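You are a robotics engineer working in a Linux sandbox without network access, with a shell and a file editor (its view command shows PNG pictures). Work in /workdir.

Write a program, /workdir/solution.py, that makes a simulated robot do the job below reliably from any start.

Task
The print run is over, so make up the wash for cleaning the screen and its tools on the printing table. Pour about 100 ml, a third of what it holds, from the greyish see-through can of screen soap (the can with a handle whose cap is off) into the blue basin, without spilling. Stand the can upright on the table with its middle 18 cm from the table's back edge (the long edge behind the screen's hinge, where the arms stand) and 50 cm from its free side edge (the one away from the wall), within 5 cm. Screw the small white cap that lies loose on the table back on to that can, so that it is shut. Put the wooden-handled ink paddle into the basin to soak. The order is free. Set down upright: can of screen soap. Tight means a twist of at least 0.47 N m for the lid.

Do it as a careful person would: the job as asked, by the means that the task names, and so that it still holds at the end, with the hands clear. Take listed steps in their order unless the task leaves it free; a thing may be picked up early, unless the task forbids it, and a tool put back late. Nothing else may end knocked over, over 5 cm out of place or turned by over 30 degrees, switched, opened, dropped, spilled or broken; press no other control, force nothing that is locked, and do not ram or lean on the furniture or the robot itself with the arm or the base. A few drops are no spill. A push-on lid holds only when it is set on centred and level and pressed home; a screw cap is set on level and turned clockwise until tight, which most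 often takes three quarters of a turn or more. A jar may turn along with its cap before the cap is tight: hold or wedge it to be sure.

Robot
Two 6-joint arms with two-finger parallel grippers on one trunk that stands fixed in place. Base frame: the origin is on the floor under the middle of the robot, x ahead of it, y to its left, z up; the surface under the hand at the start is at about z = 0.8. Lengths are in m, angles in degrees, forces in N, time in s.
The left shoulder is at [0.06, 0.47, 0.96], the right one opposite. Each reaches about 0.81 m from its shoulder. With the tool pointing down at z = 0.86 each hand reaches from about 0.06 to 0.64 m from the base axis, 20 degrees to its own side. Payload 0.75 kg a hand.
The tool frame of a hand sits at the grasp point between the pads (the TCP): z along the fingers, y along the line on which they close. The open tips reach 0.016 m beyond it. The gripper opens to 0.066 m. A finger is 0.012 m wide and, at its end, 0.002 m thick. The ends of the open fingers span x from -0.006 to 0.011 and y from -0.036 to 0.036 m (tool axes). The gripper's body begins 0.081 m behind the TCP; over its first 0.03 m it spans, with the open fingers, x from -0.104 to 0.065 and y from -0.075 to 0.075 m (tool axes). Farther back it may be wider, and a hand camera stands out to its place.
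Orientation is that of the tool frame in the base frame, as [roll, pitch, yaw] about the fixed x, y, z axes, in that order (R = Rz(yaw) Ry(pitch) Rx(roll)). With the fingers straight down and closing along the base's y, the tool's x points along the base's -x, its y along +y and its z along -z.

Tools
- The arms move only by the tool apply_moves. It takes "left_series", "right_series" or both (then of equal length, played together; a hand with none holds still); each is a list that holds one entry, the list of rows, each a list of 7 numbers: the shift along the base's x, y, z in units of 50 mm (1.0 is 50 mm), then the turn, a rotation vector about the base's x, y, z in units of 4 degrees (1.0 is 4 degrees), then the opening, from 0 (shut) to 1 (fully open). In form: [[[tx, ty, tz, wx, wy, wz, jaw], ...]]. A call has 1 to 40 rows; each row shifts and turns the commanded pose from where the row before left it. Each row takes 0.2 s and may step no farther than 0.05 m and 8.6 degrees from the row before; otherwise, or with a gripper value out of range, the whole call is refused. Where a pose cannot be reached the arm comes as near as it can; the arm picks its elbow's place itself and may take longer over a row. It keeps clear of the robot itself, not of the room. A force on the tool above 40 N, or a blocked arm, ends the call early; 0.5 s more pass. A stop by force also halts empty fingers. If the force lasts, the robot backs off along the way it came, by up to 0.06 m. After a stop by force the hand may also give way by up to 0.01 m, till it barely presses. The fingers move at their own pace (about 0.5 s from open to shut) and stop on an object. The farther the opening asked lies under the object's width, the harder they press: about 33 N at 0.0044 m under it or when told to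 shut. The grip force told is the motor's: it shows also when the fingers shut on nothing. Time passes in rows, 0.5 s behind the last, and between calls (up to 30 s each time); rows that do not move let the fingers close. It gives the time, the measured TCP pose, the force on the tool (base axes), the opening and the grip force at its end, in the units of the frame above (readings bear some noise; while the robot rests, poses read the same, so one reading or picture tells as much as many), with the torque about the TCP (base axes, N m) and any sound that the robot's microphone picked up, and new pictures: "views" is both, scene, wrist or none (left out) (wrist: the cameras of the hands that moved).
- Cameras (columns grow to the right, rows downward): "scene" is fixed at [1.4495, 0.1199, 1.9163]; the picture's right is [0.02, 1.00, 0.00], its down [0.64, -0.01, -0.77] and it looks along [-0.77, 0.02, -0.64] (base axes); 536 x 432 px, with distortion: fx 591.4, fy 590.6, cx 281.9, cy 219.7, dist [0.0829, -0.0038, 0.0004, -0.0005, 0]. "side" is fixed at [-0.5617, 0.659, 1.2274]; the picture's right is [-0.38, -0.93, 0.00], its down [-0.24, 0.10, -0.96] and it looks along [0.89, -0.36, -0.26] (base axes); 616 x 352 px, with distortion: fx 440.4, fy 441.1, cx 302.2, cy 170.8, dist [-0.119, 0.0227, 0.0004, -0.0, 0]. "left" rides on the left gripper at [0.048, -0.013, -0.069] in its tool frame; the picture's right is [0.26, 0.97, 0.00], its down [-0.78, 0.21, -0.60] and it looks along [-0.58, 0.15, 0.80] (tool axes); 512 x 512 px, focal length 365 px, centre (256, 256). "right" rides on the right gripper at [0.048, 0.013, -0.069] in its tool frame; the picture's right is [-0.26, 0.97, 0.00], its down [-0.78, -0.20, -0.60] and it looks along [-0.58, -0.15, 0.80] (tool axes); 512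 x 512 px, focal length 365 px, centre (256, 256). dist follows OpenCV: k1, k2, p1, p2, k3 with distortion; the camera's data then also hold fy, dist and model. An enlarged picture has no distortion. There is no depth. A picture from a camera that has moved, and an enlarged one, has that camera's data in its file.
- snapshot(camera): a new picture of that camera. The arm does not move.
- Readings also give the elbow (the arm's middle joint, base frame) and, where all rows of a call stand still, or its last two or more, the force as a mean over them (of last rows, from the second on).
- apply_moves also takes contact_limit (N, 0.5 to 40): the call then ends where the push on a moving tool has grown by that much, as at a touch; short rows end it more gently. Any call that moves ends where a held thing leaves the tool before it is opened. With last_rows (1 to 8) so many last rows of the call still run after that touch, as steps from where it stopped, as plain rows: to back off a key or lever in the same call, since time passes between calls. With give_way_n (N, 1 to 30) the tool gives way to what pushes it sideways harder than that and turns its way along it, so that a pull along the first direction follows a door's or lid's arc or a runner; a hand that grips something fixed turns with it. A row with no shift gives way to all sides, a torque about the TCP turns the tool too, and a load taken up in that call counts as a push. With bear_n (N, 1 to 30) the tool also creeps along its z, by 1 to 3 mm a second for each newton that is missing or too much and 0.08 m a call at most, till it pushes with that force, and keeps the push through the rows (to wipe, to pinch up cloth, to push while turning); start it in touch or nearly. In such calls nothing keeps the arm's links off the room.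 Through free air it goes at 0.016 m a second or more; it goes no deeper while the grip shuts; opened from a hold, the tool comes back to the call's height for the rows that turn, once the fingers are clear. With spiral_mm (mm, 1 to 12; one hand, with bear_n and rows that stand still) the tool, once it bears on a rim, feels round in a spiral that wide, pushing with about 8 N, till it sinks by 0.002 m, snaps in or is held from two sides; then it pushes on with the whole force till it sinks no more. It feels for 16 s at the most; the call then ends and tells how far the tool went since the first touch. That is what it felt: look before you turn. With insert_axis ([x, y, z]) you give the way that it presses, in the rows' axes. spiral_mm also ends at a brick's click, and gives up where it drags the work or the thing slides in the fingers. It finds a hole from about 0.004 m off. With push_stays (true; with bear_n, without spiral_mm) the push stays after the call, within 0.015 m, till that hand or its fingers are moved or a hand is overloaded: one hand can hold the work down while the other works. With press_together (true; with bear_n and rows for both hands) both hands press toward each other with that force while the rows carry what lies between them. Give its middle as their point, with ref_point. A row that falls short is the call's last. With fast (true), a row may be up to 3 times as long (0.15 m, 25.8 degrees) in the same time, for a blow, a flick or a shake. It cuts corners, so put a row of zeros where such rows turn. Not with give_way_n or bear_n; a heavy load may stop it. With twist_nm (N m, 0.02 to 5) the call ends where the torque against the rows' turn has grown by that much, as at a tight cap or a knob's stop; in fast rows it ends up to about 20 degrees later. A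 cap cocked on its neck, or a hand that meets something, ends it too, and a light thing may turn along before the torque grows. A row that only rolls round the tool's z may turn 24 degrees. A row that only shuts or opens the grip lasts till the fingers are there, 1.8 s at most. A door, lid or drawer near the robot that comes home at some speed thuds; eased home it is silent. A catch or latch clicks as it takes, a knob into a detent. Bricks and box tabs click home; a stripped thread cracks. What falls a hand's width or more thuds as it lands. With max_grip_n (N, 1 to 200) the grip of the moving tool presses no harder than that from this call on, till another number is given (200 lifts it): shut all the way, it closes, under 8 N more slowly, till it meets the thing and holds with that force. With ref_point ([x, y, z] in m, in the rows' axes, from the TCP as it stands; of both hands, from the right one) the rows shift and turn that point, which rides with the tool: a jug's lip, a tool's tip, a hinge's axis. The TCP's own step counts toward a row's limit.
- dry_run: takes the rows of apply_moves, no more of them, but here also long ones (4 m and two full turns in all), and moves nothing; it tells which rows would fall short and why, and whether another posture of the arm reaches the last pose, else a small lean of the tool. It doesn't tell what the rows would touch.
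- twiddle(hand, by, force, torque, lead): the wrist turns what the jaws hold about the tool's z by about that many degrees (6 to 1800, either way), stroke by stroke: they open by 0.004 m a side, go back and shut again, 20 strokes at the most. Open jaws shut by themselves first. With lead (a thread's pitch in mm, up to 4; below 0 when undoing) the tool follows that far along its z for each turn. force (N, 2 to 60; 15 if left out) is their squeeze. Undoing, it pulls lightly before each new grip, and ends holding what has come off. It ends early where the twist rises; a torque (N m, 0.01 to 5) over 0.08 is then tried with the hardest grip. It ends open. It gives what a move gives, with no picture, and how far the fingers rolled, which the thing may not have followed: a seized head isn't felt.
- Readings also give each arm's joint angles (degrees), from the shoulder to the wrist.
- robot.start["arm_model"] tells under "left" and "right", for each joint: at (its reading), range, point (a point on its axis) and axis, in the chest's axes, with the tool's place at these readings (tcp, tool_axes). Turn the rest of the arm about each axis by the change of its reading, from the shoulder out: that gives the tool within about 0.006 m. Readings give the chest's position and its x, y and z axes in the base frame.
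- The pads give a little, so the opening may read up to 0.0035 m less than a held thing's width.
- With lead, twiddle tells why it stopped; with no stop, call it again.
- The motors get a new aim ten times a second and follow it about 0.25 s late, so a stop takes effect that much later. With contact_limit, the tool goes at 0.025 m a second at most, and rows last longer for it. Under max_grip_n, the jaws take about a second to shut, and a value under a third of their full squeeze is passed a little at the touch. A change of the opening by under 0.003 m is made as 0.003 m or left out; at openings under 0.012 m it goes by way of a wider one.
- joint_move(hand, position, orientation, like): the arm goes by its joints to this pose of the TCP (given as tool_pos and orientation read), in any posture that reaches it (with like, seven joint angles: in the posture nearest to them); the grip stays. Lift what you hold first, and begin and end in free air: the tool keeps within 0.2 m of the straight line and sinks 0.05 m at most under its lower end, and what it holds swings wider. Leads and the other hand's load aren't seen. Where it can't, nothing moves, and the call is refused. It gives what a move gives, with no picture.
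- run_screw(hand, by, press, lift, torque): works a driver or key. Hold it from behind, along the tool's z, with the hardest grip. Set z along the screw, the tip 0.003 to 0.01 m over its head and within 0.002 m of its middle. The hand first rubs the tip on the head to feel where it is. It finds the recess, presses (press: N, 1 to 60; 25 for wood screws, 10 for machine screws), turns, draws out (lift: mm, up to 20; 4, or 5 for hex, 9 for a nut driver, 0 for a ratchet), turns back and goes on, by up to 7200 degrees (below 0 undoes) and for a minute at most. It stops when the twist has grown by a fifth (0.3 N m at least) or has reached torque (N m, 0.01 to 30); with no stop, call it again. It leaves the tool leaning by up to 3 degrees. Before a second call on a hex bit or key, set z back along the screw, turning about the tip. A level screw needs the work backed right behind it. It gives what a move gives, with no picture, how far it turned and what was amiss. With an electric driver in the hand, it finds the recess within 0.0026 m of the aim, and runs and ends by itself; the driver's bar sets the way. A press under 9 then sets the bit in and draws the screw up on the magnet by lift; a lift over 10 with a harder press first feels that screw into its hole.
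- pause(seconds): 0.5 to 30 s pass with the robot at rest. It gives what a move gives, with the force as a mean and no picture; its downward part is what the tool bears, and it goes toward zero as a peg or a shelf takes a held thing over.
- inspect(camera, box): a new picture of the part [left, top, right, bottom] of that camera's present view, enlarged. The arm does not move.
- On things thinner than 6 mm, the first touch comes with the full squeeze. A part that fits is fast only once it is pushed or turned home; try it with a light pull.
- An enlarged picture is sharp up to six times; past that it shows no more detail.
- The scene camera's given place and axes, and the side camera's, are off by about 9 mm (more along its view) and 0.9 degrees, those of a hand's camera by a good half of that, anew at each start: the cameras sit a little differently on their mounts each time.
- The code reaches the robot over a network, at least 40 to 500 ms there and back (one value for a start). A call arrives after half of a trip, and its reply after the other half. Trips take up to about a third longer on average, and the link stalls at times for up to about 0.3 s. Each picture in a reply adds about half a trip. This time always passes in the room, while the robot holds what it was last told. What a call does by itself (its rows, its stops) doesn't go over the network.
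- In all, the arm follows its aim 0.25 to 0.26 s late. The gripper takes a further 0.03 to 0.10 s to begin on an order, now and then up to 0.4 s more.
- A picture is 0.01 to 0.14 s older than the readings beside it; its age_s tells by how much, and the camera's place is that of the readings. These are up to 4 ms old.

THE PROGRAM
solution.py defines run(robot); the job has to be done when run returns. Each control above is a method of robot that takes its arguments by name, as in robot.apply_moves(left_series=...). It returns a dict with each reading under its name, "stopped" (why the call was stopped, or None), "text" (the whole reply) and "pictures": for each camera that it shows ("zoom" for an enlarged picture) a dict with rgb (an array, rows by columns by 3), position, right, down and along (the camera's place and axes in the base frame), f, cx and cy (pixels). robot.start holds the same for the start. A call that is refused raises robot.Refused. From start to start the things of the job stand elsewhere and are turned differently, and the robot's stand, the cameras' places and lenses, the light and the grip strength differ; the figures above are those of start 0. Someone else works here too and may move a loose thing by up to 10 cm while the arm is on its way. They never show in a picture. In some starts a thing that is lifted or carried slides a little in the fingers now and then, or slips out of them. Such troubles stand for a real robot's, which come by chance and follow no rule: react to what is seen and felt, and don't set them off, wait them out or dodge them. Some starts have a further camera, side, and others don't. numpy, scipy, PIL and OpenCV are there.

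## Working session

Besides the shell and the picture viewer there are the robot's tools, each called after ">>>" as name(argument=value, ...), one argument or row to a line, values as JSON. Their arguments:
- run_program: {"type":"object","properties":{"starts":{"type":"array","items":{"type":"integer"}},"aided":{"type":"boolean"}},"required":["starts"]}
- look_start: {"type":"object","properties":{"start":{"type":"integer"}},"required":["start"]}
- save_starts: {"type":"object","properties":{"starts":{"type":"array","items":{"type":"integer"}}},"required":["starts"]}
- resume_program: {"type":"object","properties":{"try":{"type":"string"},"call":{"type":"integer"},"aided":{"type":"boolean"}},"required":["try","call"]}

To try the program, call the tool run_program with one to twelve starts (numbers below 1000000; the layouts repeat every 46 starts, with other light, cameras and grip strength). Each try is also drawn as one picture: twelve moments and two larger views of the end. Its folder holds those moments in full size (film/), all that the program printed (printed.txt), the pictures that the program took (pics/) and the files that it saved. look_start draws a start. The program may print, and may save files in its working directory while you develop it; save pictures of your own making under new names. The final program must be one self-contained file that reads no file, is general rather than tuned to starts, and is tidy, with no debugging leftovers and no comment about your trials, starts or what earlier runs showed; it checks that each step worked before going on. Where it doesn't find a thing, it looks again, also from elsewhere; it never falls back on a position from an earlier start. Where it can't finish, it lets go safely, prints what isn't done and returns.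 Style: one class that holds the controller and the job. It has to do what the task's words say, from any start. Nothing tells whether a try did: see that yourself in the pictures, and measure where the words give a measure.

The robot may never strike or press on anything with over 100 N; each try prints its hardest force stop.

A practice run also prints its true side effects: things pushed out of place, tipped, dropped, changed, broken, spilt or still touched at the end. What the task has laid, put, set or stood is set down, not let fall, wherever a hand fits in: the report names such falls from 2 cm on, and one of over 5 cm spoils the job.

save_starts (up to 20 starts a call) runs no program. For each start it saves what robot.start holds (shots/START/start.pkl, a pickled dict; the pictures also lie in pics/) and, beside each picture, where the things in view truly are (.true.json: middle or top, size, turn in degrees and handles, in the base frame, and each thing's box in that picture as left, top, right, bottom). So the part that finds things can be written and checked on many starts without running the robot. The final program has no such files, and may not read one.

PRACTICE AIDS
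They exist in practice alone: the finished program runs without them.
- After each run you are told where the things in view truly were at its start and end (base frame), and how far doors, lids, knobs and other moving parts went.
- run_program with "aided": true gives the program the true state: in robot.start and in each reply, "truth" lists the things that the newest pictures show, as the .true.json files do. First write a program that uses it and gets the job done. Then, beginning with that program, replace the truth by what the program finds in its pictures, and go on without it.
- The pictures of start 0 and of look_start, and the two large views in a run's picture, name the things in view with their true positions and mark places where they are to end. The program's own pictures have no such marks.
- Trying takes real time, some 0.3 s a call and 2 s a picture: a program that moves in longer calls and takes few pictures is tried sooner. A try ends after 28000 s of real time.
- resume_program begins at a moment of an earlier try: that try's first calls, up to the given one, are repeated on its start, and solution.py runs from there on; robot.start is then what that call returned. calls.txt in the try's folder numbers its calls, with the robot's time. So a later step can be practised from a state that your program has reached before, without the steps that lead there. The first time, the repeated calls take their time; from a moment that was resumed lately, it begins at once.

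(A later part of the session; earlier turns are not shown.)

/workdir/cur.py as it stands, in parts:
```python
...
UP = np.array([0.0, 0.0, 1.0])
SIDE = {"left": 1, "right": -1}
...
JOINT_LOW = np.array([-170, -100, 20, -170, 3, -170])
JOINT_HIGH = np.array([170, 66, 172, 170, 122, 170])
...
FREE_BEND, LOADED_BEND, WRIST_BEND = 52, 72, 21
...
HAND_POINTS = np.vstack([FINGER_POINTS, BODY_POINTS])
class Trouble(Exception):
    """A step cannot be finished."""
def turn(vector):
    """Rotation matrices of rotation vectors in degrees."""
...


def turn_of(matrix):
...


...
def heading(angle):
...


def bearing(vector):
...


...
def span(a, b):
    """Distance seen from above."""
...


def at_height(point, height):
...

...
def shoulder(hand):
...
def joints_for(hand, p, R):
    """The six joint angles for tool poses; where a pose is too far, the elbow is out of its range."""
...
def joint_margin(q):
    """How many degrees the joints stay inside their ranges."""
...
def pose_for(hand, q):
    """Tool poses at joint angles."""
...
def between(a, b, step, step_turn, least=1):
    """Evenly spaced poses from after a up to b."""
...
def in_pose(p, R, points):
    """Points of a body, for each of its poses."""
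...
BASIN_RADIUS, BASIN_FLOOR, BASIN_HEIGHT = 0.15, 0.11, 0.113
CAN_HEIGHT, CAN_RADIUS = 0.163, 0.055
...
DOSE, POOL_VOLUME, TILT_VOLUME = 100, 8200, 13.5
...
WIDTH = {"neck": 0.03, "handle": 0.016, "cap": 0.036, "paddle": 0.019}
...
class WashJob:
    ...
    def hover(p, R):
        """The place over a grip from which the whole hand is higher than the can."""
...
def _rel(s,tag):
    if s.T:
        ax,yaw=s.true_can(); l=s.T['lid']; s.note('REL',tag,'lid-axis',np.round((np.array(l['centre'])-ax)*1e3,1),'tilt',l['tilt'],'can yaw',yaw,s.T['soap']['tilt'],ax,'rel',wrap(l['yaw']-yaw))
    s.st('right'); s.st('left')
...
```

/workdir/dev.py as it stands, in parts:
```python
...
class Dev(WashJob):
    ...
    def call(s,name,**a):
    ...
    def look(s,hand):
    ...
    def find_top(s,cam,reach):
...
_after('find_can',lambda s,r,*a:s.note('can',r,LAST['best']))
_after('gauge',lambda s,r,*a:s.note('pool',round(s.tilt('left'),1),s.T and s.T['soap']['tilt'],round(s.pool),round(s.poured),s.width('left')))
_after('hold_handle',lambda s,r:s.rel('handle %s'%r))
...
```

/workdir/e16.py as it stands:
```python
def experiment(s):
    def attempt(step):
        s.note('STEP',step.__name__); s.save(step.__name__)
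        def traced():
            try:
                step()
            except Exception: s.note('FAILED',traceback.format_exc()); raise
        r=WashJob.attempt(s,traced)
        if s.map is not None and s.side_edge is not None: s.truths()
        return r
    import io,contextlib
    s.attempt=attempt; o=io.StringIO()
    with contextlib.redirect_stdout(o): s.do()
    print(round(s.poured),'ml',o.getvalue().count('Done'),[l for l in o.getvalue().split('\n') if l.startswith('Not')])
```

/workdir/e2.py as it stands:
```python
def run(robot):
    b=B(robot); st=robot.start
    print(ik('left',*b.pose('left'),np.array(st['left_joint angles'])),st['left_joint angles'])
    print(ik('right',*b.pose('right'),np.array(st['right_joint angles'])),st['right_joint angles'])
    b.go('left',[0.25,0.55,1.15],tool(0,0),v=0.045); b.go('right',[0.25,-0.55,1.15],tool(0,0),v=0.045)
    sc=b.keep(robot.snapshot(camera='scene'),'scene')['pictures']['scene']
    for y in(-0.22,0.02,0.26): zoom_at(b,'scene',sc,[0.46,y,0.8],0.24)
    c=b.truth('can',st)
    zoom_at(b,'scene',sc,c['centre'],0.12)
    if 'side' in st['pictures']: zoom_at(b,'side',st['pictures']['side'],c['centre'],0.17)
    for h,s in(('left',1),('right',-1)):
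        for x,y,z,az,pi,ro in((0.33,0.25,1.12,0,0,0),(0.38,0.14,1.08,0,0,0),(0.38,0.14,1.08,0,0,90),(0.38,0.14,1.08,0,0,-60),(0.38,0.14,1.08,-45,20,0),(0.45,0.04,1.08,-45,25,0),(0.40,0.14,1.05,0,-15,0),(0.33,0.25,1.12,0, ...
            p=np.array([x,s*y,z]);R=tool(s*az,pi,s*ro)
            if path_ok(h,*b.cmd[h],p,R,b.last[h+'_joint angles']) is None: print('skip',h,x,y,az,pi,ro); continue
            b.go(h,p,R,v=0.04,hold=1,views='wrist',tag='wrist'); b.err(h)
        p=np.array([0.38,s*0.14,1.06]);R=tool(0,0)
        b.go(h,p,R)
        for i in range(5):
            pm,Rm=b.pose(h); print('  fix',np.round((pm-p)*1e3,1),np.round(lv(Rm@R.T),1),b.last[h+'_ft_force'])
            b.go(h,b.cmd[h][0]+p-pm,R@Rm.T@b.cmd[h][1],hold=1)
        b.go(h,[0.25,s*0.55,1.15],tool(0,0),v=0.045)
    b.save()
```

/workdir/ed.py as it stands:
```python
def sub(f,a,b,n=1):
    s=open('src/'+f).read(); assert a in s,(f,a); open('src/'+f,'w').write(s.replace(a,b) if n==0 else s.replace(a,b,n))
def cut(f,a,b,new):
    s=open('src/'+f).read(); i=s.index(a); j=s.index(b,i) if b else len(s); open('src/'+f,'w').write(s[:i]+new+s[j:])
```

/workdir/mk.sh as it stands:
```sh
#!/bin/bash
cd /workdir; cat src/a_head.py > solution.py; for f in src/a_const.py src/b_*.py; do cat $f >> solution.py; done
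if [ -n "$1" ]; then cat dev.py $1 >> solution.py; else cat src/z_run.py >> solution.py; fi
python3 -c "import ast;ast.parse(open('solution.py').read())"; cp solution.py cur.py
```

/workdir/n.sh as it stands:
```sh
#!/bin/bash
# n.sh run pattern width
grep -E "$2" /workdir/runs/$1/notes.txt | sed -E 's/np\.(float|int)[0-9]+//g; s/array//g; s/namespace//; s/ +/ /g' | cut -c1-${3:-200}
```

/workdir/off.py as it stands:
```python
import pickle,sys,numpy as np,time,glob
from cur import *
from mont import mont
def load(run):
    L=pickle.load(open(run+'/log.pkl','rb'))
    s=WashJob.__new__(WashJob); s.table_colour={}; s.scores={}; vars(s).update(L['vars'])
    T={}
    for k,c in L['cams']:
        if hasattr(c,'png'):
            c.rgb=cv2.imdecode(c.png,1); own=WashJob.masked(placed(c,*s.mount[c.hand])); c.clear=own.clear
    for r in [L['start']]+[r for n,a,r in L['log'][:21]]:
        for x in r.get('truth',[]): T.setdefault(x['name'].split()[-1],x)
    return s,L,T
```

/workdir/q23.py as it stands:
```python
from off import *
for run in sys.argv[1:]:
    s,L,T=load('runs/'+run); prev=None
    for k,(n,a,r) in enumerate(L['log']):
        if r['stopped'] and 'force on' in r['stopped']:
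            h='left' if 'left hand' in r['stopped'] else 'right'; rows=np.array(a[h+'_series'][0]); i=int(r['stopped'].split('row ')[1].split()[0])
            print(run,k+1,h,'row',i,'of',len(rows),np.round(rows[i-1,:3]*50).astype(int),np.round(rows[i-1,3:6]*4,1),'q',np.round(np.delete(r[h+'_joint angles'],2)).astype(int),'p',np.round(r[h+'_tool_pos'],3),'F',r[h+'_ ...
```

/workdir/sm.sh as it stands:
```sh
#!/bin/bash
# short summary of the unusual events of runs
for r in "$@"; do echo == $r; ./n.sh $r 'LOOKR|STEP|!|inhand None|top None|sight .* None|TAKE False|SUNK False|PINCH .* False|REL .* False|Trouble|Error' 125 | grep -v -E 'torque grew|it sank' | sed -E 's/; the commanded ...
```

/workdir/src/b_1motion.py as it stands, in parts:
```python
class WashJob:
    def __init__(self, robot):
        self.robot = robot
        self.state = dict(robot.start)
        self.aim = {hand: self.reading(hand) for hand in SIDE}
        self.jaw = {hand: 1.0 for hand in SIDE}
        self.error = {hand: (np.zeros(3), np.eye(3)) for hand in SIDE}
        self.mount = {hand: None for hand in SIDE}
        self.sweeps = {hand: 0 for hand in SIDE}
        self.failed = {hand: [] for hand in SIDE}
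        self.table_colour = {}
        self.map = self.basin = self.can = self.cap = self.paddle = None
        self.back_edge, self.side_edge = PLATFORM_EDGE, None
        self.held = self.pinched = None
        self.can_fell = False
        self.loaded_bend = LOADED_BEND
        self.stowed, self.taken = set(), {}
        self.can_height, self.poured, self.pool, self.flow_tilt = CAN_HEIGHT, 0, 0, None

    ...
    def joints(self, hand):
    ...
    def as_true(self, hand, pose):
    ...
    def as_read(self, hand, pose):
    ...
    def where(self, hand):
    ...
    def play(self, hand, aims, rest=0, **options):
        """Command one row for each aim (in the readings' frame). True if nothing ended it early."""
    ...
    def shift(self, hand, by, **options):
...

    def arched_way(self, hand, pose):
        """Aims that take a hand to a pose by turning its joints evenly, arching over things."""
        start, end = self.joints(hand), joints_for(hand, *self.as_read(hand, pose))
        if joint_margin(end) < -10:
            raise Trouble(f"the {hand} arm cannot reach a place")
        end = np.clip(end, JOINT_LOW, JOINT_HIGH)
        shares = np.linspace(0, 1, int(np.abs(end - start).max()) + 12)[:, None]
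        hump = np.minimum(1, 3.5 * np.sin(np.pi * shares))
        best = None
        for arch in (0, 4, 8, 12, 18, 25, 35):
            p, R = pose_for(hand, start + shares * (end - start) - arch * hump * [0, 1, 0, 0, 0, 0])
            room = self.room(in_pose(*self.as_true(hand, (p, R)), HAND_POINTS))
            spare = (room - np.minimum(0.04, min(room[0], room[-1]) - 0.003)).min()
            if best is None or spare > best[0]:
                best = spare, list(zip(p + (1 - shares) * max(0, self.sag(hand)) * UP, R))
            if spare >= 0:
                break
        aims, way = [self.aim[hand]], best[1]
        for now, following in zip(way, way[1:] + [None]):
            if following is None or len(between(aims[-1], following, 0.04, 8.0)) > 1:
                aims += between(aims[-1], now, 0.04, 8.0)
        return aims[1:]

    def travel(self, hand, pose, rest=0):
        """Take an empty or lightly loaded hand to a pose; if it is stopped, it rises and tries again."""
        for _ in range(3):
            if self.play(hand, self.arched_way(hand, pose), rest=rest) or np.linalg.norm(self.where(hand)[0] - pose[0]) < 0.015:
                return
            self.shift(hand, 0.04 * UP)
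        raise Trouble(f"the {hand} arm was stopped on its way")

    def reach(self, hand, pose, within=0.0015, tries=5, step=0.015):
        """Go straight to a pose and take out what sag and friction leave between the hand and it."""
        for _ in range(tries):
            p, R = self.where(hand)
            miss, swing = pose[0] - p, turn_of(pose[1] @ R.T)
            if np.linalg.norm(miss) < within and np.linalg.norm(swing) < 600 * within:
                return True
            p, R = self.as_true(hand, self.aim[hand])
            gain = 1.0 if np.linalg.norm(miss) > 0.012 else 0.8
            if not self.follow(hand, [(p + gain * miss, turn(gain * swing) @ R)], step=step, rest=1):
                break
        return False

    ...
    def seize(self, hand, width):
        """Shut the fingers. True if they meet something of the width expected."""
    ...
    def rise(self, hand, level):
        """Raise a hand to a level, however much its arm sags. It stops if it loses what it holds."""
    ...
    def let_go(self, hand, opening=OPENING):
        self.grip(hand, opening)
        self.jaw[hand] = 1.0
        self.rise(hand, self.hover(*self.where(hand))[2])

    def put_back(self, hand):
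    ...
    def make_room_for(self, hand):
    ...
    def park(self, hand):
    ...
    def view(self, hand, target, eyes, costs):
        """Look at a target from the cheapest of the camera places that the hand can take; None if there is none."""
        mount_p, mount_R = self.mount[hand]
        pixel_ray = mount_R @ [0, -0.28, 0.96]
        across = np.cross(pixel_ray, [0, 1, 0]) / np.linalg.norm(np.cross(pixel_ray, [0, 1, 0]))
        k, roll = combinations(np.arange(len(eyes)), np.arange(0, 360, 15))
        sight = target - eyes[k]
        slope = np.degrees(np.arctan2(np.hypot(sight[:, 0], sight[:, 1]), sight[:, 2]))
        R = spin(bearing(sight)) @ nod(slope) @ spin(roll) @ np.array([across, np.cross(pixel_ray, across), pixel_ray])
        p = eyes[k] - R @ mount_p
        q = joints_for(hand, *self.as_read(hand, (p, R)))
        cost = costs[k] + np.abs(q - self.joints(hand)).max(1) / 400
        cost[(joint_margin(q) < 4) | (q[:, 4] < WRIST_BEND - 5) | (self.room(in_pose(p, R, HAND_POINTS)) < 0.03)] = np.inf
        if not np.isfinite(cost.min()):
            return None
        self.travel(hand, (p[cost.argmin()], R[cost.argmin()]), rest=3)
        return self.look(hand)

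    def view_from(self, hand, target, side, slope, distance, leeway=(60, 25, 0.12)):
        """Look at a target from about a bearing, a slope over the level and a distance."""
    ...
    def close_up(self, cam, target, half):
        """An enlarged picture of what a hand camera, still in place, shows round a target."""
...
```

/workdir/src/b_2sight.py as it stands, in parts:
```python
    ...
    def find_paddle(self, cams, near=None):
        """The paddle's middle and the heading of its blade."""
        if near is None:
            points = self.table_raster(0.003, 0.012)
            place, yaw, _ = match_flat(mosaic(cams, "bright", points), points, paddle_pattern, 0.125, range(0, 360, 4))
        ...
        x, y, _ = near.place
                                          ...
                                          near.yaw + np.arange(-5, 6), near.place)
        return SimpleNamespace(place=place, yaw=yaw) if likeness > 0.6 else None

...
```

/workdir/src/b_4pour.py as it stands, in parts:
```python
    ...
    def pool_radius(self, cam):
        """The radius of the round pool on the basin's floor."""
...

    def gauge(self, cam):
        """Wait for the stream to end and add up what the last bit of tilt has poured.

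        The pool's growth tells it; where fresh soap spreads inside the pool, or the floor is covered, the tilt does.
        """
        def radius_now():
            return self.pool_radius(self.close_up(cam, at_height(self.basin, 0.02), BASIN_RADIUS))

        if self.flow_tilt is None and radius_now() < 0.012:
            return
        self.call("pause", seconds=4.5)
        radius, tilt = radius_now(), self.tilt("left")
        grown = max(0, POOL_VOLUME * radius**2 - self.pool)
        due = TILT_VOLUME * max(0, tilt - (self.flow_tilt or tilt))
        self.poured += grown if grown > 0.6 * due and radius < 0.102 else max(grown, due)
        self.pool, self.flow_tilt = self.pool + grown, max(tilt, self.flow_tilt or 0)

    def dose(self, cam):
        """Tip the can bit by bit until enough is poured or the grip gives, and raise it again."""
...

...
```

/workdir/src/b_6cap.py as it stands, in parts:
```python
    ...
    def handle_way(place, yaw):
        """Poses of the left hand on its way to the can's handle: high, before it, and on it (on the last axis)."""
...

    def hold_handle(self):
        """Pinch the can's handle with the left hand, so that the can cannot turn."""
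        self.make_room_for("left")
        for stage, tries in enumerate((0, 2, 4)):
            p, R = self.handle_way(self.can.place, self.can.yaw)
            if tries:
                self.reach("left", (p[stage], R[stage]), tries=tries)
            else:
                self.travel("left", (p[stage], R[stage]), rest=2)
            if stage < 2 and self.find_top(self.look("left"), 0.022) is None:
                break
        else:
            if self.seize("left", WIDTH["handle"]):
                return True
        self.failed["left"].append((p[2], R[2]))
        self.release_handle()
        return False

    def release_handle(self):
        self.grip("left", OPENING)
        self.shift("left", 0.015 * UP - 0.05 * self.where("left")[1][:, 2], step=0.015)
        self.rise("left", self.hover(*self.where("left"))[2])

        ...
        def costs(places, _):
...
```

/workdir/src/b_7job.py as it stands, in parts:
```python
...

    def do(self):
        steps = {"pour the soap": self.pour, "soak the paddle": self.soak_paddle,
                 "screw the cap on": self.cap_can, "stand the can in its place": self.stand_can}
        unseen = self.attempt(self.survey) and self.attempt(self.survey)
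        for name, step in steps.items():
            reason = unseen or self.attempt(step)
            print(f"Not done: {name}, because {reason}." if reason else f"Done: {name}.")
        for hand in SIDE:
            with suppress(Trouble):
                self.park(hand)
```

View /workdir/v/a.png

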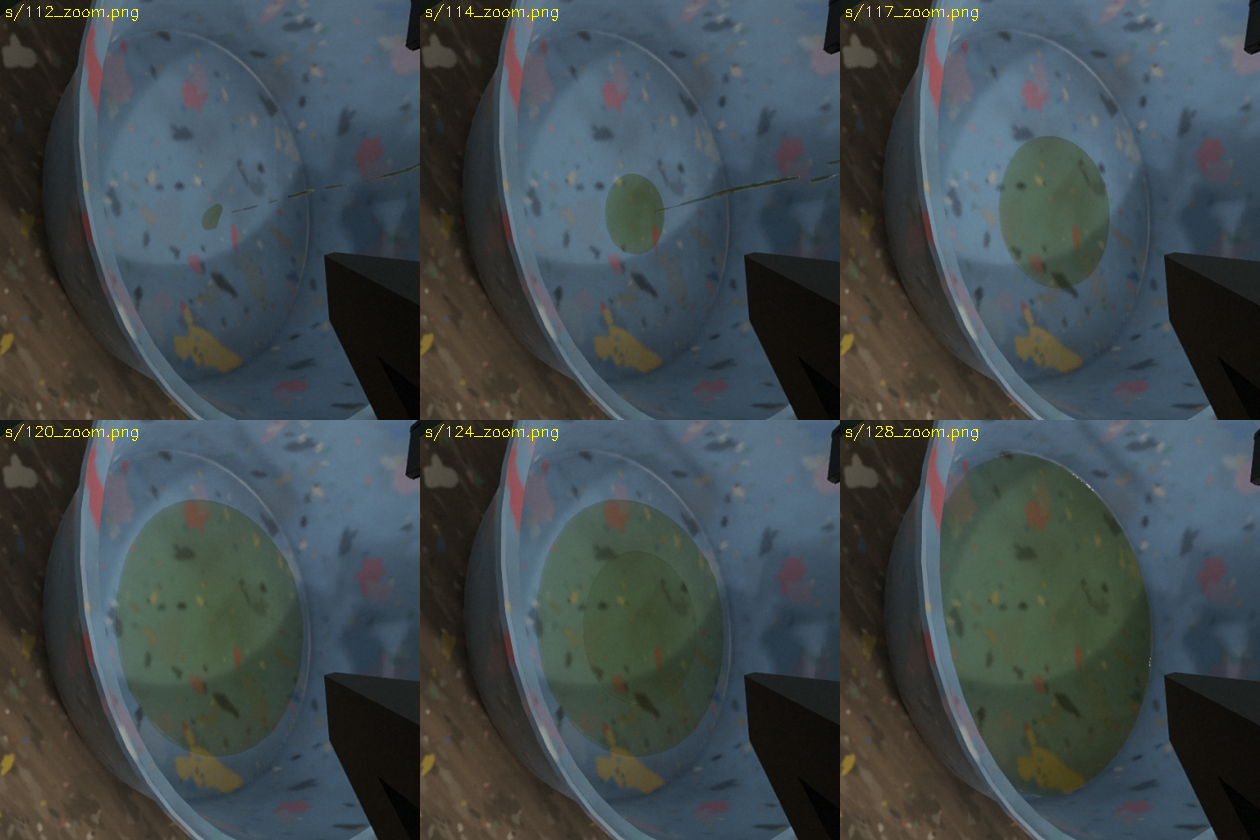

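```bash
cd /workdir && cat > /tmp/e.py <<'E'
from ed import *
f='b_1motion.py'
sub(f,'self.can_height, self.poured, self.pool, self.flow_tilt = CAN_HEIGHT, 0, 0, None','self.can_height, self.poured, self.flow_tilt = CAN_HEIGHT, 0, None')
cut(f,'    def arched_way(','    def reach(','''    def arched_way(self, hand, pose):
        """Aims that take a hand to a pose by turning its joints evenly, its elbow kept bent, arching over things."""
        start = np.r_[joints_for(hand, *self.aim[hand])[:3], self.joints(hand)[3:]]
        end = joints_for(hand, *self.as_read(hand, pose))
        if joint_margin(end) < -10:
            raise Trouble(f"the {hand} arm cannot reach a place")
        end = np.clip(end, JOINT_LOW, JOINT_HIGH)
        shares = np.linspace(0, 1, int(np.abs(end - start).max()) + 12)[:, None]
        hump = np.minimum(1, 3.5 * np.sin(np.pi * shares))
        q = start + shares * (end - start)
        q += np.maximum(FREE_BEND + 5 - q[:, 2:3], 0) * hump * [0, -0.8, 1, 0, 0, 0]
        best = None
        for arch in (0, 4, 8, 12, 18, 25, 35):
            p, R = pose_for(hand, q - arch * hump * [0, 1, 0, 0, 0, 0])
            room = self.room(in_pose(*self.as_true(hand, (p, R)), HAND_POINTS))
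            spare = (room - np.minimum(0.04, min(room[0], room[-1]) - 0.003)).min()
            if best is None or spare > best[0]:
                best = spare, list(zip(p, R))
            if spare >= 0:
                break
        aims, way = [self.aim[hand]], best[1]
        for now, following in zip(way, way[1:] + [None]):
            if following is None or len(between(aims[-1], following, 0.04, 8.0)) > 1:
                aims += between(aims[-1], now, 0.04, 8.0)
        return aims[1:]

    def travel(self, hand, pose, rest=0):
        """Take an empty or lightly loaded hand to a pose; if it is stopped, it rises, draws in and tries again."""
        for _ in range(4):
            through = self.play(hand, self.arched_way(hand, pose), rest=rest)
            p, R = self.where(hand)
            if through or (np.linalg.norm(p - pose[0]) < 0.015 and np.linalg.norm(turn_of(R @ pose[1].T)) < 6):
                return
            inward = np.interp(self.joints(hand)[2], [30, LOADED_BEND], [0.06, 0])
            self.shift(hand, 0.04 * UP + inward * heading(bearing(shoulder(hand) - p)))
        raise Trouble(f"the {hand} arm was stopped on its way")

''')
sub(f,'''        cost = costs[k] + np.abs(q - self.joints(hand)).max(1) / 400
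''','''        cost = costs[k] + np.abs(q - self.joints(hand)).max(1) / 400 + np.maximum(FREE_BEND - q[:, 2], 0) ** 2 / 600
''')
f='b_2sight.py'
sub(f,'''        """The paddle's middle and the heading of its blade."""
        if near is None:
''','''        """The paddle's middle and the heading of its blade. Where it is expected, a part of it will do."""
        needed = 0.6 if near is None else 0.5
        if near is None:
''')
sub(f,'if likeness > 0.6 else None','if likeness > needed else None')
f='b_4pour.py'
cut(f,'    def gauge(','    def dose(','''    def gauge(self, cam):
        """Wait for the stream to end and reckon how much has been poured.

        The pool's size tells it; where fresh soap spreads inside the pool, or the floor is covered, the tilt does.
        """
        def radius_now():
            return self.pool_radius(self.close_up(cam, at_height(self.basin, 0.02), BASIN_RADIUS))

        if self.flow_tilt is None and radius_now() < 0.012:
            return
        self.call("pause", seconds=4.5)
        radius, tilt = radius_now(), self.tilt("left")
        pool, due = POOL_VOLUME * radius**2, TILT_VOLUME * max(0, tilt - (self.flow_tilt or tilt))
        trusted = pool > self.poured + 0.6 * due and radius < 0.102
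        self.poured = pool if trusted else max(pool, self.poured + due)
        self.flow_tilt = max(tilt, self.flow_tilt or 0)

''')
f='b_6cap.py'
cut(f,'    def hold_handle(','    def release_handle(','''    def hold_handle(self):
        """Pinch the can's handle with the left hand, so that the can cannot turn."""
        def pose(stage):
            return [part[stage] for part in self.handle_way(self.can.place, self.can.yaw)]

        self.make_room_for("left")
        self.travel("left", pose(0), rest=2)
        self.look("left")
        for stage in (0, 1):
            self.reach("left", pose(stage), within=0.004, tries=2)
            if self.find_top(self.look("left"), 0.022) is None:
                break
        else:
            self.reach("left", pose(2), tries=4)
            if self.seize("left", WIDTH["handle"]):
                return True
        self.failed["left"].append(pose(2))
        self.release_handle()
        return False

''')
f='b_7job.py'
cut(f,'    def do(self)',None,'''    def do(self):
        """Survey the table and do the steps; what fails is tried once more after a look round."""
        steps = {"pour the soap": self.pour, "soak the paddle": self.soak_paddle,
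                 "screw the cap on": self.cap_can, "stand the can in its place": self.stand_can}
        unseen = self.attempt(self.survey) and self.attempt(self.survey)
        for name, step in steps.items():
            reason = unseen or self.attempt(step)
            if reason and not (unseen or self.attempt(self.look_round) or self.attempt(step)):
                reason = None
            print(f"Not done: {name}, because {reason}." if reason else f"Done: {name}.")
        for hand in SIDE:
            with suppress(Trouble):
                self.park(hand)
''')
E
PYTHONPATH=. python3 /tmp/e.py && sed -i 's/round(s.pool),//' dev.py && grep -n 'self.pool\b' src/*.py; ./mk.sh e16.py; python3 q46.py 026_start10 56 62 | cut -c1-200; python3 q46.py 026_start27 200 207 | cut -c1-200; grep -h -A3 'STEP survey' runs/026_start38/notes.txt | head -1;  python3 q46.py 026_start38 19 24 | cut -c1-200
```

```text
56 snaps
57 apply l 8 [0, 0, 96] p [0.52, 0.096, 1.018] F [4, 0, -14] w 0.0293 q [32, 19, 101, 116, 25, 53]
58 apply l 4 [0, 0, 36] p [0.523, 0.095, 1.055] F [3, 0, -12] w 0.0293 q [32, 16, 97, 102, 23, 68]
59 apply l 8 [-25, 126, 53] p [0.5, 0.218, 1.123] F [15, -5, -4] w 0.0293 q [15, 0, 105, 82, 40, 84]
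60 apply l 8 [-23, 126, -15] p [0.478, 0.347, 1.115] F [15, 0, -4] w 0.0293 q [-7, -4, 112, 81, 64, 76]
61 apply l 8 [-23, 126, -7] p [0.448, 0.471, 1.118] F [-10, -8, -7] w 0.0293 q [-30, -1, 108, 75, 87, 70]
62 apply r 24 [42, 642, -2] p [0.311, 0.194, 1.104] F [-10, -24, -8] w 0.066 q [66, 48, 22, 13, 54, 132]
200 apply r 2 [1, 0, -1] p [0.33, 0.048, 0.825] F [-10, -17, 1] w 0.0187 q [59, 50, 56, 10, 66, 131]
201 apply r 4 [0, 0, 0] p [0.33, 0.048, 0.825] F [-5, -7, 2] w 0.0386 q [59, 50, 56, 10, 66, 131]
202 apply r 16 [0, 0, 205] p [0.332, 0.048, 1.0] F [-8, -11, -2] w 0.0659 q [59, 54, 15, 9, 103, 138]
203 apply r 4 [0, 0, 30] p [0.332, 0.049, 0.992] F [2, 3, -1] w 0.0659 q [59, 56, 12, 9, 104, 138]
204 apply r 4 [0, 0, 38] p [0.332, 0.049, 0.991] F [9, 16, 0] w 0.0659 q [59, 54, 17, 9, 102, 138]
205 apply r 4 [0, 0, 39] p [0.33, 0.045, 1.012] F [-5, -9, -3] w 0.0659 q [59, 53, 15, 9, 104, 138]
206 snaps
207 apply r 16 [-63, -486, 116] p [0.27, -0.439, 1.138] F [11, 2, 8] w 0.0659 q [3, -24, 99, 6, 108, 4]
[0 0] STEP survey
19 snaps
20 apply r 21 [25, 281, -13] p [0.474, -0.022, 1.068] F [0, -1, 2] w 0.0659 q [52, 48, 17, -14, 92, -150]
21 snaps
22 apply r 40 [12, 41, 22] p [0.472, -0.02, 1.06] F [5, 7, 3] w 0.0659 q [52, 48, 17, -14, 93, -147]
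23 apply r 2 [0, 0, 40] p [0.472, -0.019, 1.056] F [9, 10, 4] w 0.0659 q [52, 48, 18, -14, 93, -147]
24 apply r 40 [11, 34, 67] p [0.486, 0.017, 1.113] F [17, 14, 0] w 0.0659 q [40, 24, 75, 77, 30, 72]
```

```bash
cd /workdir && cat > /tmp/e.py <<'E'
from ed import *
sub('b_1motion.py','''        self.jaw[hand] = 1.0
        self.rise(hand, self.hover(*self.where(hand))[2])''','''        self.jaw[hand] = 1.0
        p, R = self.where(hand)
        self.rise(hand, min(self.hover(p, R)[2], p[2] + 0.14))''')
E
PYTHONPATH=. python3 /tmp/e.py; ./mk.sh e16.py; cat > q50.py <<'E'
from off import *
s,L,T=load('runs/026_start38'); s.state.update([r for n,a,r in L['log'] if 'left_joint angles' in r][-1])
got=[]
def travel(hand,pose,rest=0): got.append((joints_for(hand,*s.as_read(hand,pose)),pose))
s.travel=travel; s.look=lambda h:1
s.error={h:(np.zeros(3),np.eye(3)) for h in SIDE}
s.basin=np.array([.43,.45,.8])
for x in(.32,.4,.48,.54,.58):
    o=[]
    for y in(-.25,-.15,-.05,0,.05,.15):
        s.can=SimpleNamespace(place=np.array([x,y,.8]),yaw=0); hand=min(SIDE,key=lambda h:span(shoulder(h),s.can.place)); r=[]
        for slope,aside in((80,0),(68,70),(68,-70)):
            side=bearing(shoulder(hand)-s.can.place)+aside; t=at_height(s.can.place,.163)
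            if s.view_from(hand,t,side,slope,.19,(70,16,.08)):
                q,(p,R)=got[-1]; e=p+R@s.mount[hand][0]-t; r.append('%d/%d'%(q[2],np.degrees(np.arctan2(e[2],np.hypot(*e[:2])))))
            else: r.append('-')
        o.append(' '.join(r))
    print(x,' | '.join(o))
s.can=None
for x in(.39,.44,.48):
    o=[]
    for y in(.21,.3,.4,.47,.53):
        s.basin=np.array([x,y,.8]); r=[]
        for side,slope in((-115,52),(-100,45),(-125,58)):
            if s.view_from('right',s.basin,side,slope,.5,(25,12,.2)):
                q,(p,R)=got[-1]; e=p+R@s.mount['right'][0]-s.basin; r.append('%d/%d'%(q[2],np.degrees(np.arctan2(e[2],np.hypot(*e[:2])))))
            else: r.append('-')
        o.append(' '.join(r))
    print(x,' | '.join(o))
E
python3 q50.py
```

```text
0.32 90/80 91/68 86/68 | 76/80 79/68 70/68 | 55/80 61/68 56/68 | 58/80 48/68 55/68 | 54/80 56/68 61/68 | 75/80 69/68 79/68
0.4 78/80 81/68 68/68 | 65/80 62/68 50/68 | 55/80 51/68 48/68 | 51/80 52/68 51/68 | 57/80 48/68 53/68 | 65/80 57/68 70/68
0.48 63/80 59/68 55/68 | 50/80 57/68 52/68 | 52/80 54/68 51/68 | 47/80 53/68 51/68 | 55/80 48/68 51/68 | 50/80 53/68 58/68
0.54 50/79 57/68 52/68 | 50/80 51/68 50/68 | 47/80 51/68 53/68 | 50/72 45/68 44/68 | 50/80 50/68 47/68 | 52/80 54/68 48/68
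0.58 55/80 51/68 48/68 | 52/80 56/68 49/68 | 47/72 51/68 50/68 | 45/72 43/68 43/68 | 52/72 47/68 46/68 | 47/80 52/68 49/68
0.39 76/52 74/44 56/58 | 50/52 68/44 53/58 | 50/52 58/44 50/52 | 51/46 49/44 50/46 | 45/46 48/38 42/46
0.44 66/52 67/44 56/58 | 49/52 63/44 50/58 | 45/52 54/44 45/52 | 45/46 50/44 44/46 | 45/39 49/38 30/46
0.48 55/52 61/44 57/58 | 49/52 61/44 45/58 | 54/46 50/44 43/52 | 48/46 48/38 50/46 | 52/40 47/39 39/46
```

```bash
cd /workdir && PYTHONPATH=. python3 -c "
from ed import *
sub('b_4pour.py','for side, slope in ((-115, 52), (-100, 45), (-125, 58)):','for side, slope in ((-115, 52), (-100, 49), (-125, 46)):')
sub('b_4pour.py','(25, 12, 0.2)','(25, 6, 0.2)')
"; sed -i 's/((-115,52),(-100,45),(-125,58))/((-115,52),(-100,49),(-125,46))/; s/(25,12,.2)/(25,6,.2)/' q50.py; ./mk.sh e16.py; python3 q50.py | tail -3
```

```text
0.39 76/52 67/49 93/46 | 50/52 62/49 73/46 | 50/52 50/49 57/46 | 50/49 50/46 50/46 | 45/46 44/46 50/43
0.44 66/52 60/49 87/46 | 49/52 58/49 66/46 | 45/52 51/49 49/46 | 41/49 44/46 44/46 | 33/46 49/43 49/43
0.48 55/52 56/49 75/46 | 49/52 55/49 58/46 | 47/49 49/49 51/46 | 33/48 51/46 49/43 | 36/46 43/43 45/43
```

>>> run_program(
  starts=[38,11,16,18,22,23,25,26],
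  aided=true,
)

```text
start 38: the program ran to its end; ended at 719 s after 369 calls; force stops 0; side effects: none; picture: runs/027_start38/film.png
truly, at the start (base frame, m): can of screen soap middle [0.504, 0.011, 0.881], turned 86.0 degrees; blue basin middle [0.433, 0.397, 0.856], turned 178.0 degrees; back strip of the printing table top [0.395, 0.23, 0.8], turned 90.0 degrees; ink paddle middle [0.336, 0.012, 0.806], turned 105.0 degrees; lid middle [0.42, -0.01, 0.808], turned 90.0 degrees
truly, at the end (base frame, m): can of screen soap middle [0.444, 0.126, 0.881], turned 59.0 degrees; blue basin middle [0.433, 0.397, 0.856], turned 178.0 degrees; back strip of the printing table top [0.395, 0.23, 0.8], turned 90.0 degrees; ink paddle middle [0.433, 0.396, 0.811], turned -165.0 degrees; lid middle [0.437, 0.114, 0.959], turned 150.0 degrees
101 ml 4 []

start 11: the program ran to its end; ended at 713 s after 393 calls; force stops 0; side effects: none; picture: runs/027_start11/film.png
truly, at the start (base frame, m): can of screen soap middle [0.509, -0.048, 0.881], turned -90.0 degrees; blue basin middle [0.423, 0.42, 0.856], turned 84.0 degrees; back strip of the printing table top [0.395, 0.18, 0.8], turned 90.0 degrees; ink paddle middle [0.318, 0.071, 0.806], turned 106.0 degrees; lid middle [0.42, -0.06, 0.808], turned 90.0 degrees
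truly, at the end (base frame, m): can of screen soap middle [0.46, 0.098, 0.881], turned 68.0 degrees; blue basin middle [0.423, 0.419, 0.856], turned 84.0 degrees; back strip of the printing table top [0.395, 0.18, 0.8], turned 90.0 degrees; ink paddle middle [0.419, 0.417, 0.812], turned 119.0 degrees; lid middle [0.454, 0.084, 0.959], turned 52.0 degrees
97 ml 4 []

start 16: the program ran to its end; ended at 490 s after 265 calls; force stops 0; side effects: none; picture: runs/027_start16/film.png
truly, at the start (base frame, m): can of screen soap middle [0.524, 0.017, 0.881], turned -135.0 degrees; blue basin middle [0.411, 0.343, 0.856], turned 84.0 degrees; back strip of the printing table top [0.395, 0.13, 0.8], turned 90.0 degrees; ink paddle middle [0.311, 0.033, 0.806], turned -82.0 degrees; lid middle [0.42, -0.11, 0.808], turned 90.0 degrees
truly, at the end (base frame, m): can of screen soap middle [0.46, 0.045, 0.881], turned 91.0 degrees; blue basin middle [0.411, 0.343, 0.856], turned 84.0 degrees; back strip of the printing table top [0.395, 0.13, 0.8], turned 90.0 degrees; ink paddle middle [0.411, 0.341, 0.812], turned 0.0 degrees; roll of grey tape middle [0.572, -0.35, 0.812], turned 90.0 degrees
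103 ml 4 []

start 18: the program ran to its end; ended at 509 s after 298 calls; force stops 0; side effects: none; picture: runs/027_start18/film.png
truly, at the start (base frame, m): can of screen soap middle [0.499, 0.154, 0.881], turned 56.0 degrees; blue basin middle [0.41, 0.465, 0.856], turned 6.0 degrees; back strip of the printing table top [0.395, 0.23, 0.8], turned 90.0 degrees; ink paddle middle [0.33, 0.1, 0.806], turned 90.0 degrees; lid middle [0.42, -0.01, 0.808], turned 90.0 degrees
truly, at the end (base frame, m): can of screen soap middle [0.456, 0.125, 0.881], turned 86.0 degrees; blue basin middle [0.414, 0.464, 0.856], turned 6.0 degrees; back strip of the printing table top [0.395, 0.23, 0.8], turned 90.0 degrees; ink paddle middle [0.415, 0.469, 0.812], turned 0.0 degrees; lid middle [0.455, 0.11, 0.959], turned 138.0 degrees
99 ml 4 []

start 22: the program ran to its end; ended at 513 s after 323 calls; force stops 0; side effects: none; picture: runs/027_start22/film.png
truly, at the start (base frame, m): can of screen soap middle [0.504, 0.111, 0.881], turned -86.0 degrees; blue basin middle [0.419, 0.418, 0.856], turned -91.0 degrees; back strip of the printing table top [0.395, 0.13, 0.8], turned 90.0 degrees; ink paddle middle [0.319, 0.005, 0.806], turned -66.0 degrees
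truly, at the end (base frame, m): can of screen soap middle [0.457, 0.046, 0.881], turned 100.0 degrees; blue basin middle [0.42, 0.42, 0.856], turned -91.0 degrees; back strip of the printing table top [0.395, 0.13, 0.8], turned 90.0 degrees; ink paddle middle [0.418, 0.422, 0.812], turned 59.0 degrees; roll of grey tape middle [0.572, -0.35, 0.812], turned 90.0 degrees
98 ml 4 []

start 23: the program ran to its end; ended at 530 s after 321 calls; force stops 0; side effects: none; picture: runs/027_start23/film.png
truly, at the start (base frame, m): can of screen soap middle [0.496, 0.118, 0.881], turned 173.0 degrees; blue basin middle [0.414, 0.369, 0.856], turned -85.0 degrees; back strip of the printing table top [0.395, 0.18, 0.8], turned 90.0 degrees; ink paddle middle [0.325, 0.066, 0.806], turned -72.0 degrees
truly, at the end (base frame, m): can of screen soap middle [0.457, 0.096, 0.881], turned 77.0 degrees; blue basin middle [0.414, 0.369, 0.856], turned -85.0 degrees; back strip of the printing table top [0.395, 0.18, 0.8], turned 90.0 degrees; ink paddle middle [0.414, 0.365, 0.812], turned -1.0 degrees; lid middle [0.454, 0.082, 0.959], turned 173.0 degrees
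104 ml 4 []

start 25: the program ran to its end; ended at 589 s after 364 calls; force stops 0; side effects: none; picture: runs/027_start25/film.png
truly, at the start (base frame, m): can of screen soap middle [0.549, 0.103, 0.881], turned 47.0 degrees; blue basin middle [0.467, 0.371, 0.856], turned 0.0 degrees; back strip of the printing table top [0.445, 0.23, 0.8], turned 90.0 degrees; ink paddle middle [0.38, 0.1, 0.806], turned 90.0 degrees
truly, at the end (base frame, m): can of screen soap middle [0.499, 0.152, 0.881], turned 55.0 degrees; blue basin middle [0.474, 0.37, 0.856], turned 0.0 degrees; back strip of the printing table top [0.445, 0.23, 0.8], turned 90.0 degrees; ink paddle middle [0.474, 0.369, 0.81], turned 1.0 degrees; lid middle [0.491, 0.14, 0.959], turned 121.0 degrees
97 ml 4 []

start 26: the program ran to its end; ended at 663 s after 408 calls; force stops 4, the hardest at 41 N; side effects: none; picture: runs/027_start26/film.png
truly, at the start (base frame, m): can of screen soap middle [0.48, 0.044, 0.881], turned -29.0 degrees; blue basin middle [0.398, 0.462, 0.856], turned -172.0 degrees; back strip of the printing table top [0.395, 0.18, 0.8], turned 90.0 degrees; ink paddle middle [0.348, -0.059, 0.806], turned -89.0 degrees
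truly, at the end (base frame, m): can of screen soap middle [0.456, 0.093, 0.881], turned 90.0 degrees; blue basin middle [0.398, 0.462, 0.856], turned -172.0 degrees; back strip of the printing table top [0.395, 0.18, 0.8], turned 90.0 degrees; ink paddle middle [0.404, 0.46, 0.81], turned 73.0 degrees; lid middle [0.456, 0.079, 0.959], turned 161.0 degrees
98 ml 4 []
```

```bash
cd /workdir; ./sm.sh $(ls runs | grep ^027_); python3 q45.py $(ls runs | grep ^027_) | sed -E 's/[0-9]+-[0-9]+ lid \[-?4[0-9][0-9], [^;]*;? ?//g'; for r in $(ls runs | grep -E '^027_'); do echo $r $(./n.sh $r 'pool' 80 | awk '$6>0 {printf "%s(%s):%s  ",$4,$5,$6}') $(./n.sh $r 'twist|REL (seated|screwed)' 120 | sed -E 's/^\[[0-9 ]+\]//; s/can yaw.*rel/rel/; s/REL//; s/lid-axis//'); done; python3 q23.py 027_start26
```

```text
== 027_start11
0 STEP survey;21 STEP pour;84 STEP soak_paddle;100 stopped in row 21 (left hand): the held thing left the tool;102 SUNK False;102 LOOKROUND;174 STEP cap_can;265 stopped in row 4 (right hand): the held thing left the tool;268 LOOKROUND;360 None ["right hand out of reach: row 1 (row 1: the arm can't take th;366 STEP stand_can;
== 027_start16
0 STEP survey;22 STEP pour;89 STEP soak_paddle;114 STEP cap_can;220 None ['the right tool went since the first touch: [0.0026, 0.0002, -0.0005]'];241 STEP stand_can;
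== 027_start18
0 STEP survey;22 STEP pour;106 STEP soak_paddle;155 STEP cap_can;277 STEP stand_can;
== 027_start22
0 STEP survey;22 STEP pour;115 STEP soak_paddle;169 STEP cap_can;298 STEP stand_can;
== 027_start23
0 STEP survey;22 STEP pour;131 STEP soak_paddle;177 STEP cap_can;300 STEP stand_can;
== 027_start25
0 STEP survey;22 STEP pour;137 STEP soak_paddle;164 STEP cap_can;317 STEP stand_can;
== 027_start26
0 STEP survey;22 STEP pour;82 STEP soak_paddle;122 stopped in row 1 (left hand): the force on the tool passed its limit at 40 N (the readings are from a;124 PINCH paddle False left p [ 0.3481 -0.0357 0.9578];124 LOOKROUND;156 stopped in row 1 (left hand): the force on the tool passed its limit at 40 N (the readings are from a;159 PINCH paddle False left p [ 0.3473 -0.0358 0.9844];159 LOOKROUND;214 stopped in row 1 (left hand): the force on the tool passed its limit at 41 N (the readings are from a;216 PINCH paddle False left p [0.3272 0.0488 0.9561];216 LOOKROUND;245 stopped in row 2 (left hand): the force on the tool passed its limit at 40 N (the readings are from a;260 STEP cap_can;384 STEP stand_can;
== 027_start38
0 STEP survey;21 STEP pour;146 STEP soak_paddle;176 STEP cap_can;236 stopped in row 5 (left hand): the held thing left the tool;238 LOOKROUND;336 None ["right hand out of reach: row 1 (row 1: the arm can't take th;342 STEP stand_can;
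027_start11 
027_start16 
027_start18 150-151 basin [4, -1, 0] 0°
027_start22 
027_start23 
027_start25 159-160 basin [6, -1, 0] 0°
027_start26 121-122 paddle [-5, -1, 0] 1°; 155-156 paddle [-5, 0, 0] 0°; 213-214 paddle [-7, -3, 0] 1°
027_start38 
027_start11 92.1(89):12 94.1(91):40 96.2(93):62 98.6(95):97 seated True [ 0. 0.5 162. ] tilt 0 rel -114.0 twist 0.8794 screwed True [ 0.8 -0.8 160. ] tilt 0 rel -17.0
027_start16 90.2(89):9 92.0(90):28 94.2(93):63 96.3(95):91 97.2(96):103 seated True [ 0.2 -0.5 162. ] tilt 0 rel -122.0 twist 0.8101 screwed True [ -0.2 -0.5 159. ] tilt 1 rel -23.0
027_start18 90.2(89):17 92.3(91):37 94.2(93):64 96.4(95):99 seated True [ 0.3 -0.5 161. ] tilt 0 rel -47.0 twist 0.8117 screwed True [ 0.3 -0.7 162. ] tilt 1 rel 52.0
027_start22 94.1(89):13 96.2(91):42 98.4(93):70 100.5(95):98 seated True [ -0.5 0.3 162. ] tilt 0 rel -116.0 twist 0.8691 screwed True [ -0.3 -0.5 164. ] tilt 1 rel -18.0
027_start23 92.3(90):27 94.4(93):60 96.3(94):80 98.0(96):104 seated True [ -0.5 0.4 162. ] tilt 1 rel -4.0 twist 0.8857 screwed True [ 2.3 -2.5 160. ] tilt 3 rel 95.0
027_start25 92.7(90):38 94.6(92):70 96.6(94):97 seated True [ 1.5 0.4 162. ] tilt 1 rel -32.0 twist 0.9014 screwed True [ 1.3 -0.9 159. ] tilt 1 rel 65.0
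027_start26 92.0(90):35 94.1(92):62 96.6(95):98 seated True [ 0.7 -0.5 162. ] tilt 1 rel -28.0 twist 0.8817 screwed True [ 1.3 -0.7 161. ] tilt 1 rel 71.0
027_start38 90.0(88):8 92.3(90):35 94.6(93):66 96.7(95):101 seated True [ -0.5 0.1 162. ] tilt 1 rel -9.0 twist 0.8293 screwed True [ 0.7 0.3 159. ] tilt 0 rel 91.0
027_start26 122 left row 1 of 4 [0 0 0] [0. 0. 0.] q [ 58  47  63   8  57 -38] p [ 0.349 -0.039  0.82 ] F [0.4, 2.4, -0.4]
027_start26 156 left row 1 of 4 [0 0 0] [0. 0. 0.] q [ 58  46  65   8  55 -37] p [ 0.348 -0.039  0.82 ] F [-5.0, 10.9, 1.6]
027_start26 214 left row 1 of 4 [0 0 0] [0. 0. 0.] q [ 58  39  78  -1  63 -19] p [0.329 0.047 0.818] F [2.9, -0.5, 0.8]
027_start26 245 left row 2 of 2 [0 0 0] [0. 0. 0.] q [ 56  30  96   5  41 -26] p [0.326 0.055 0.82 ] F [0.9, -2.6, 0.3]
```

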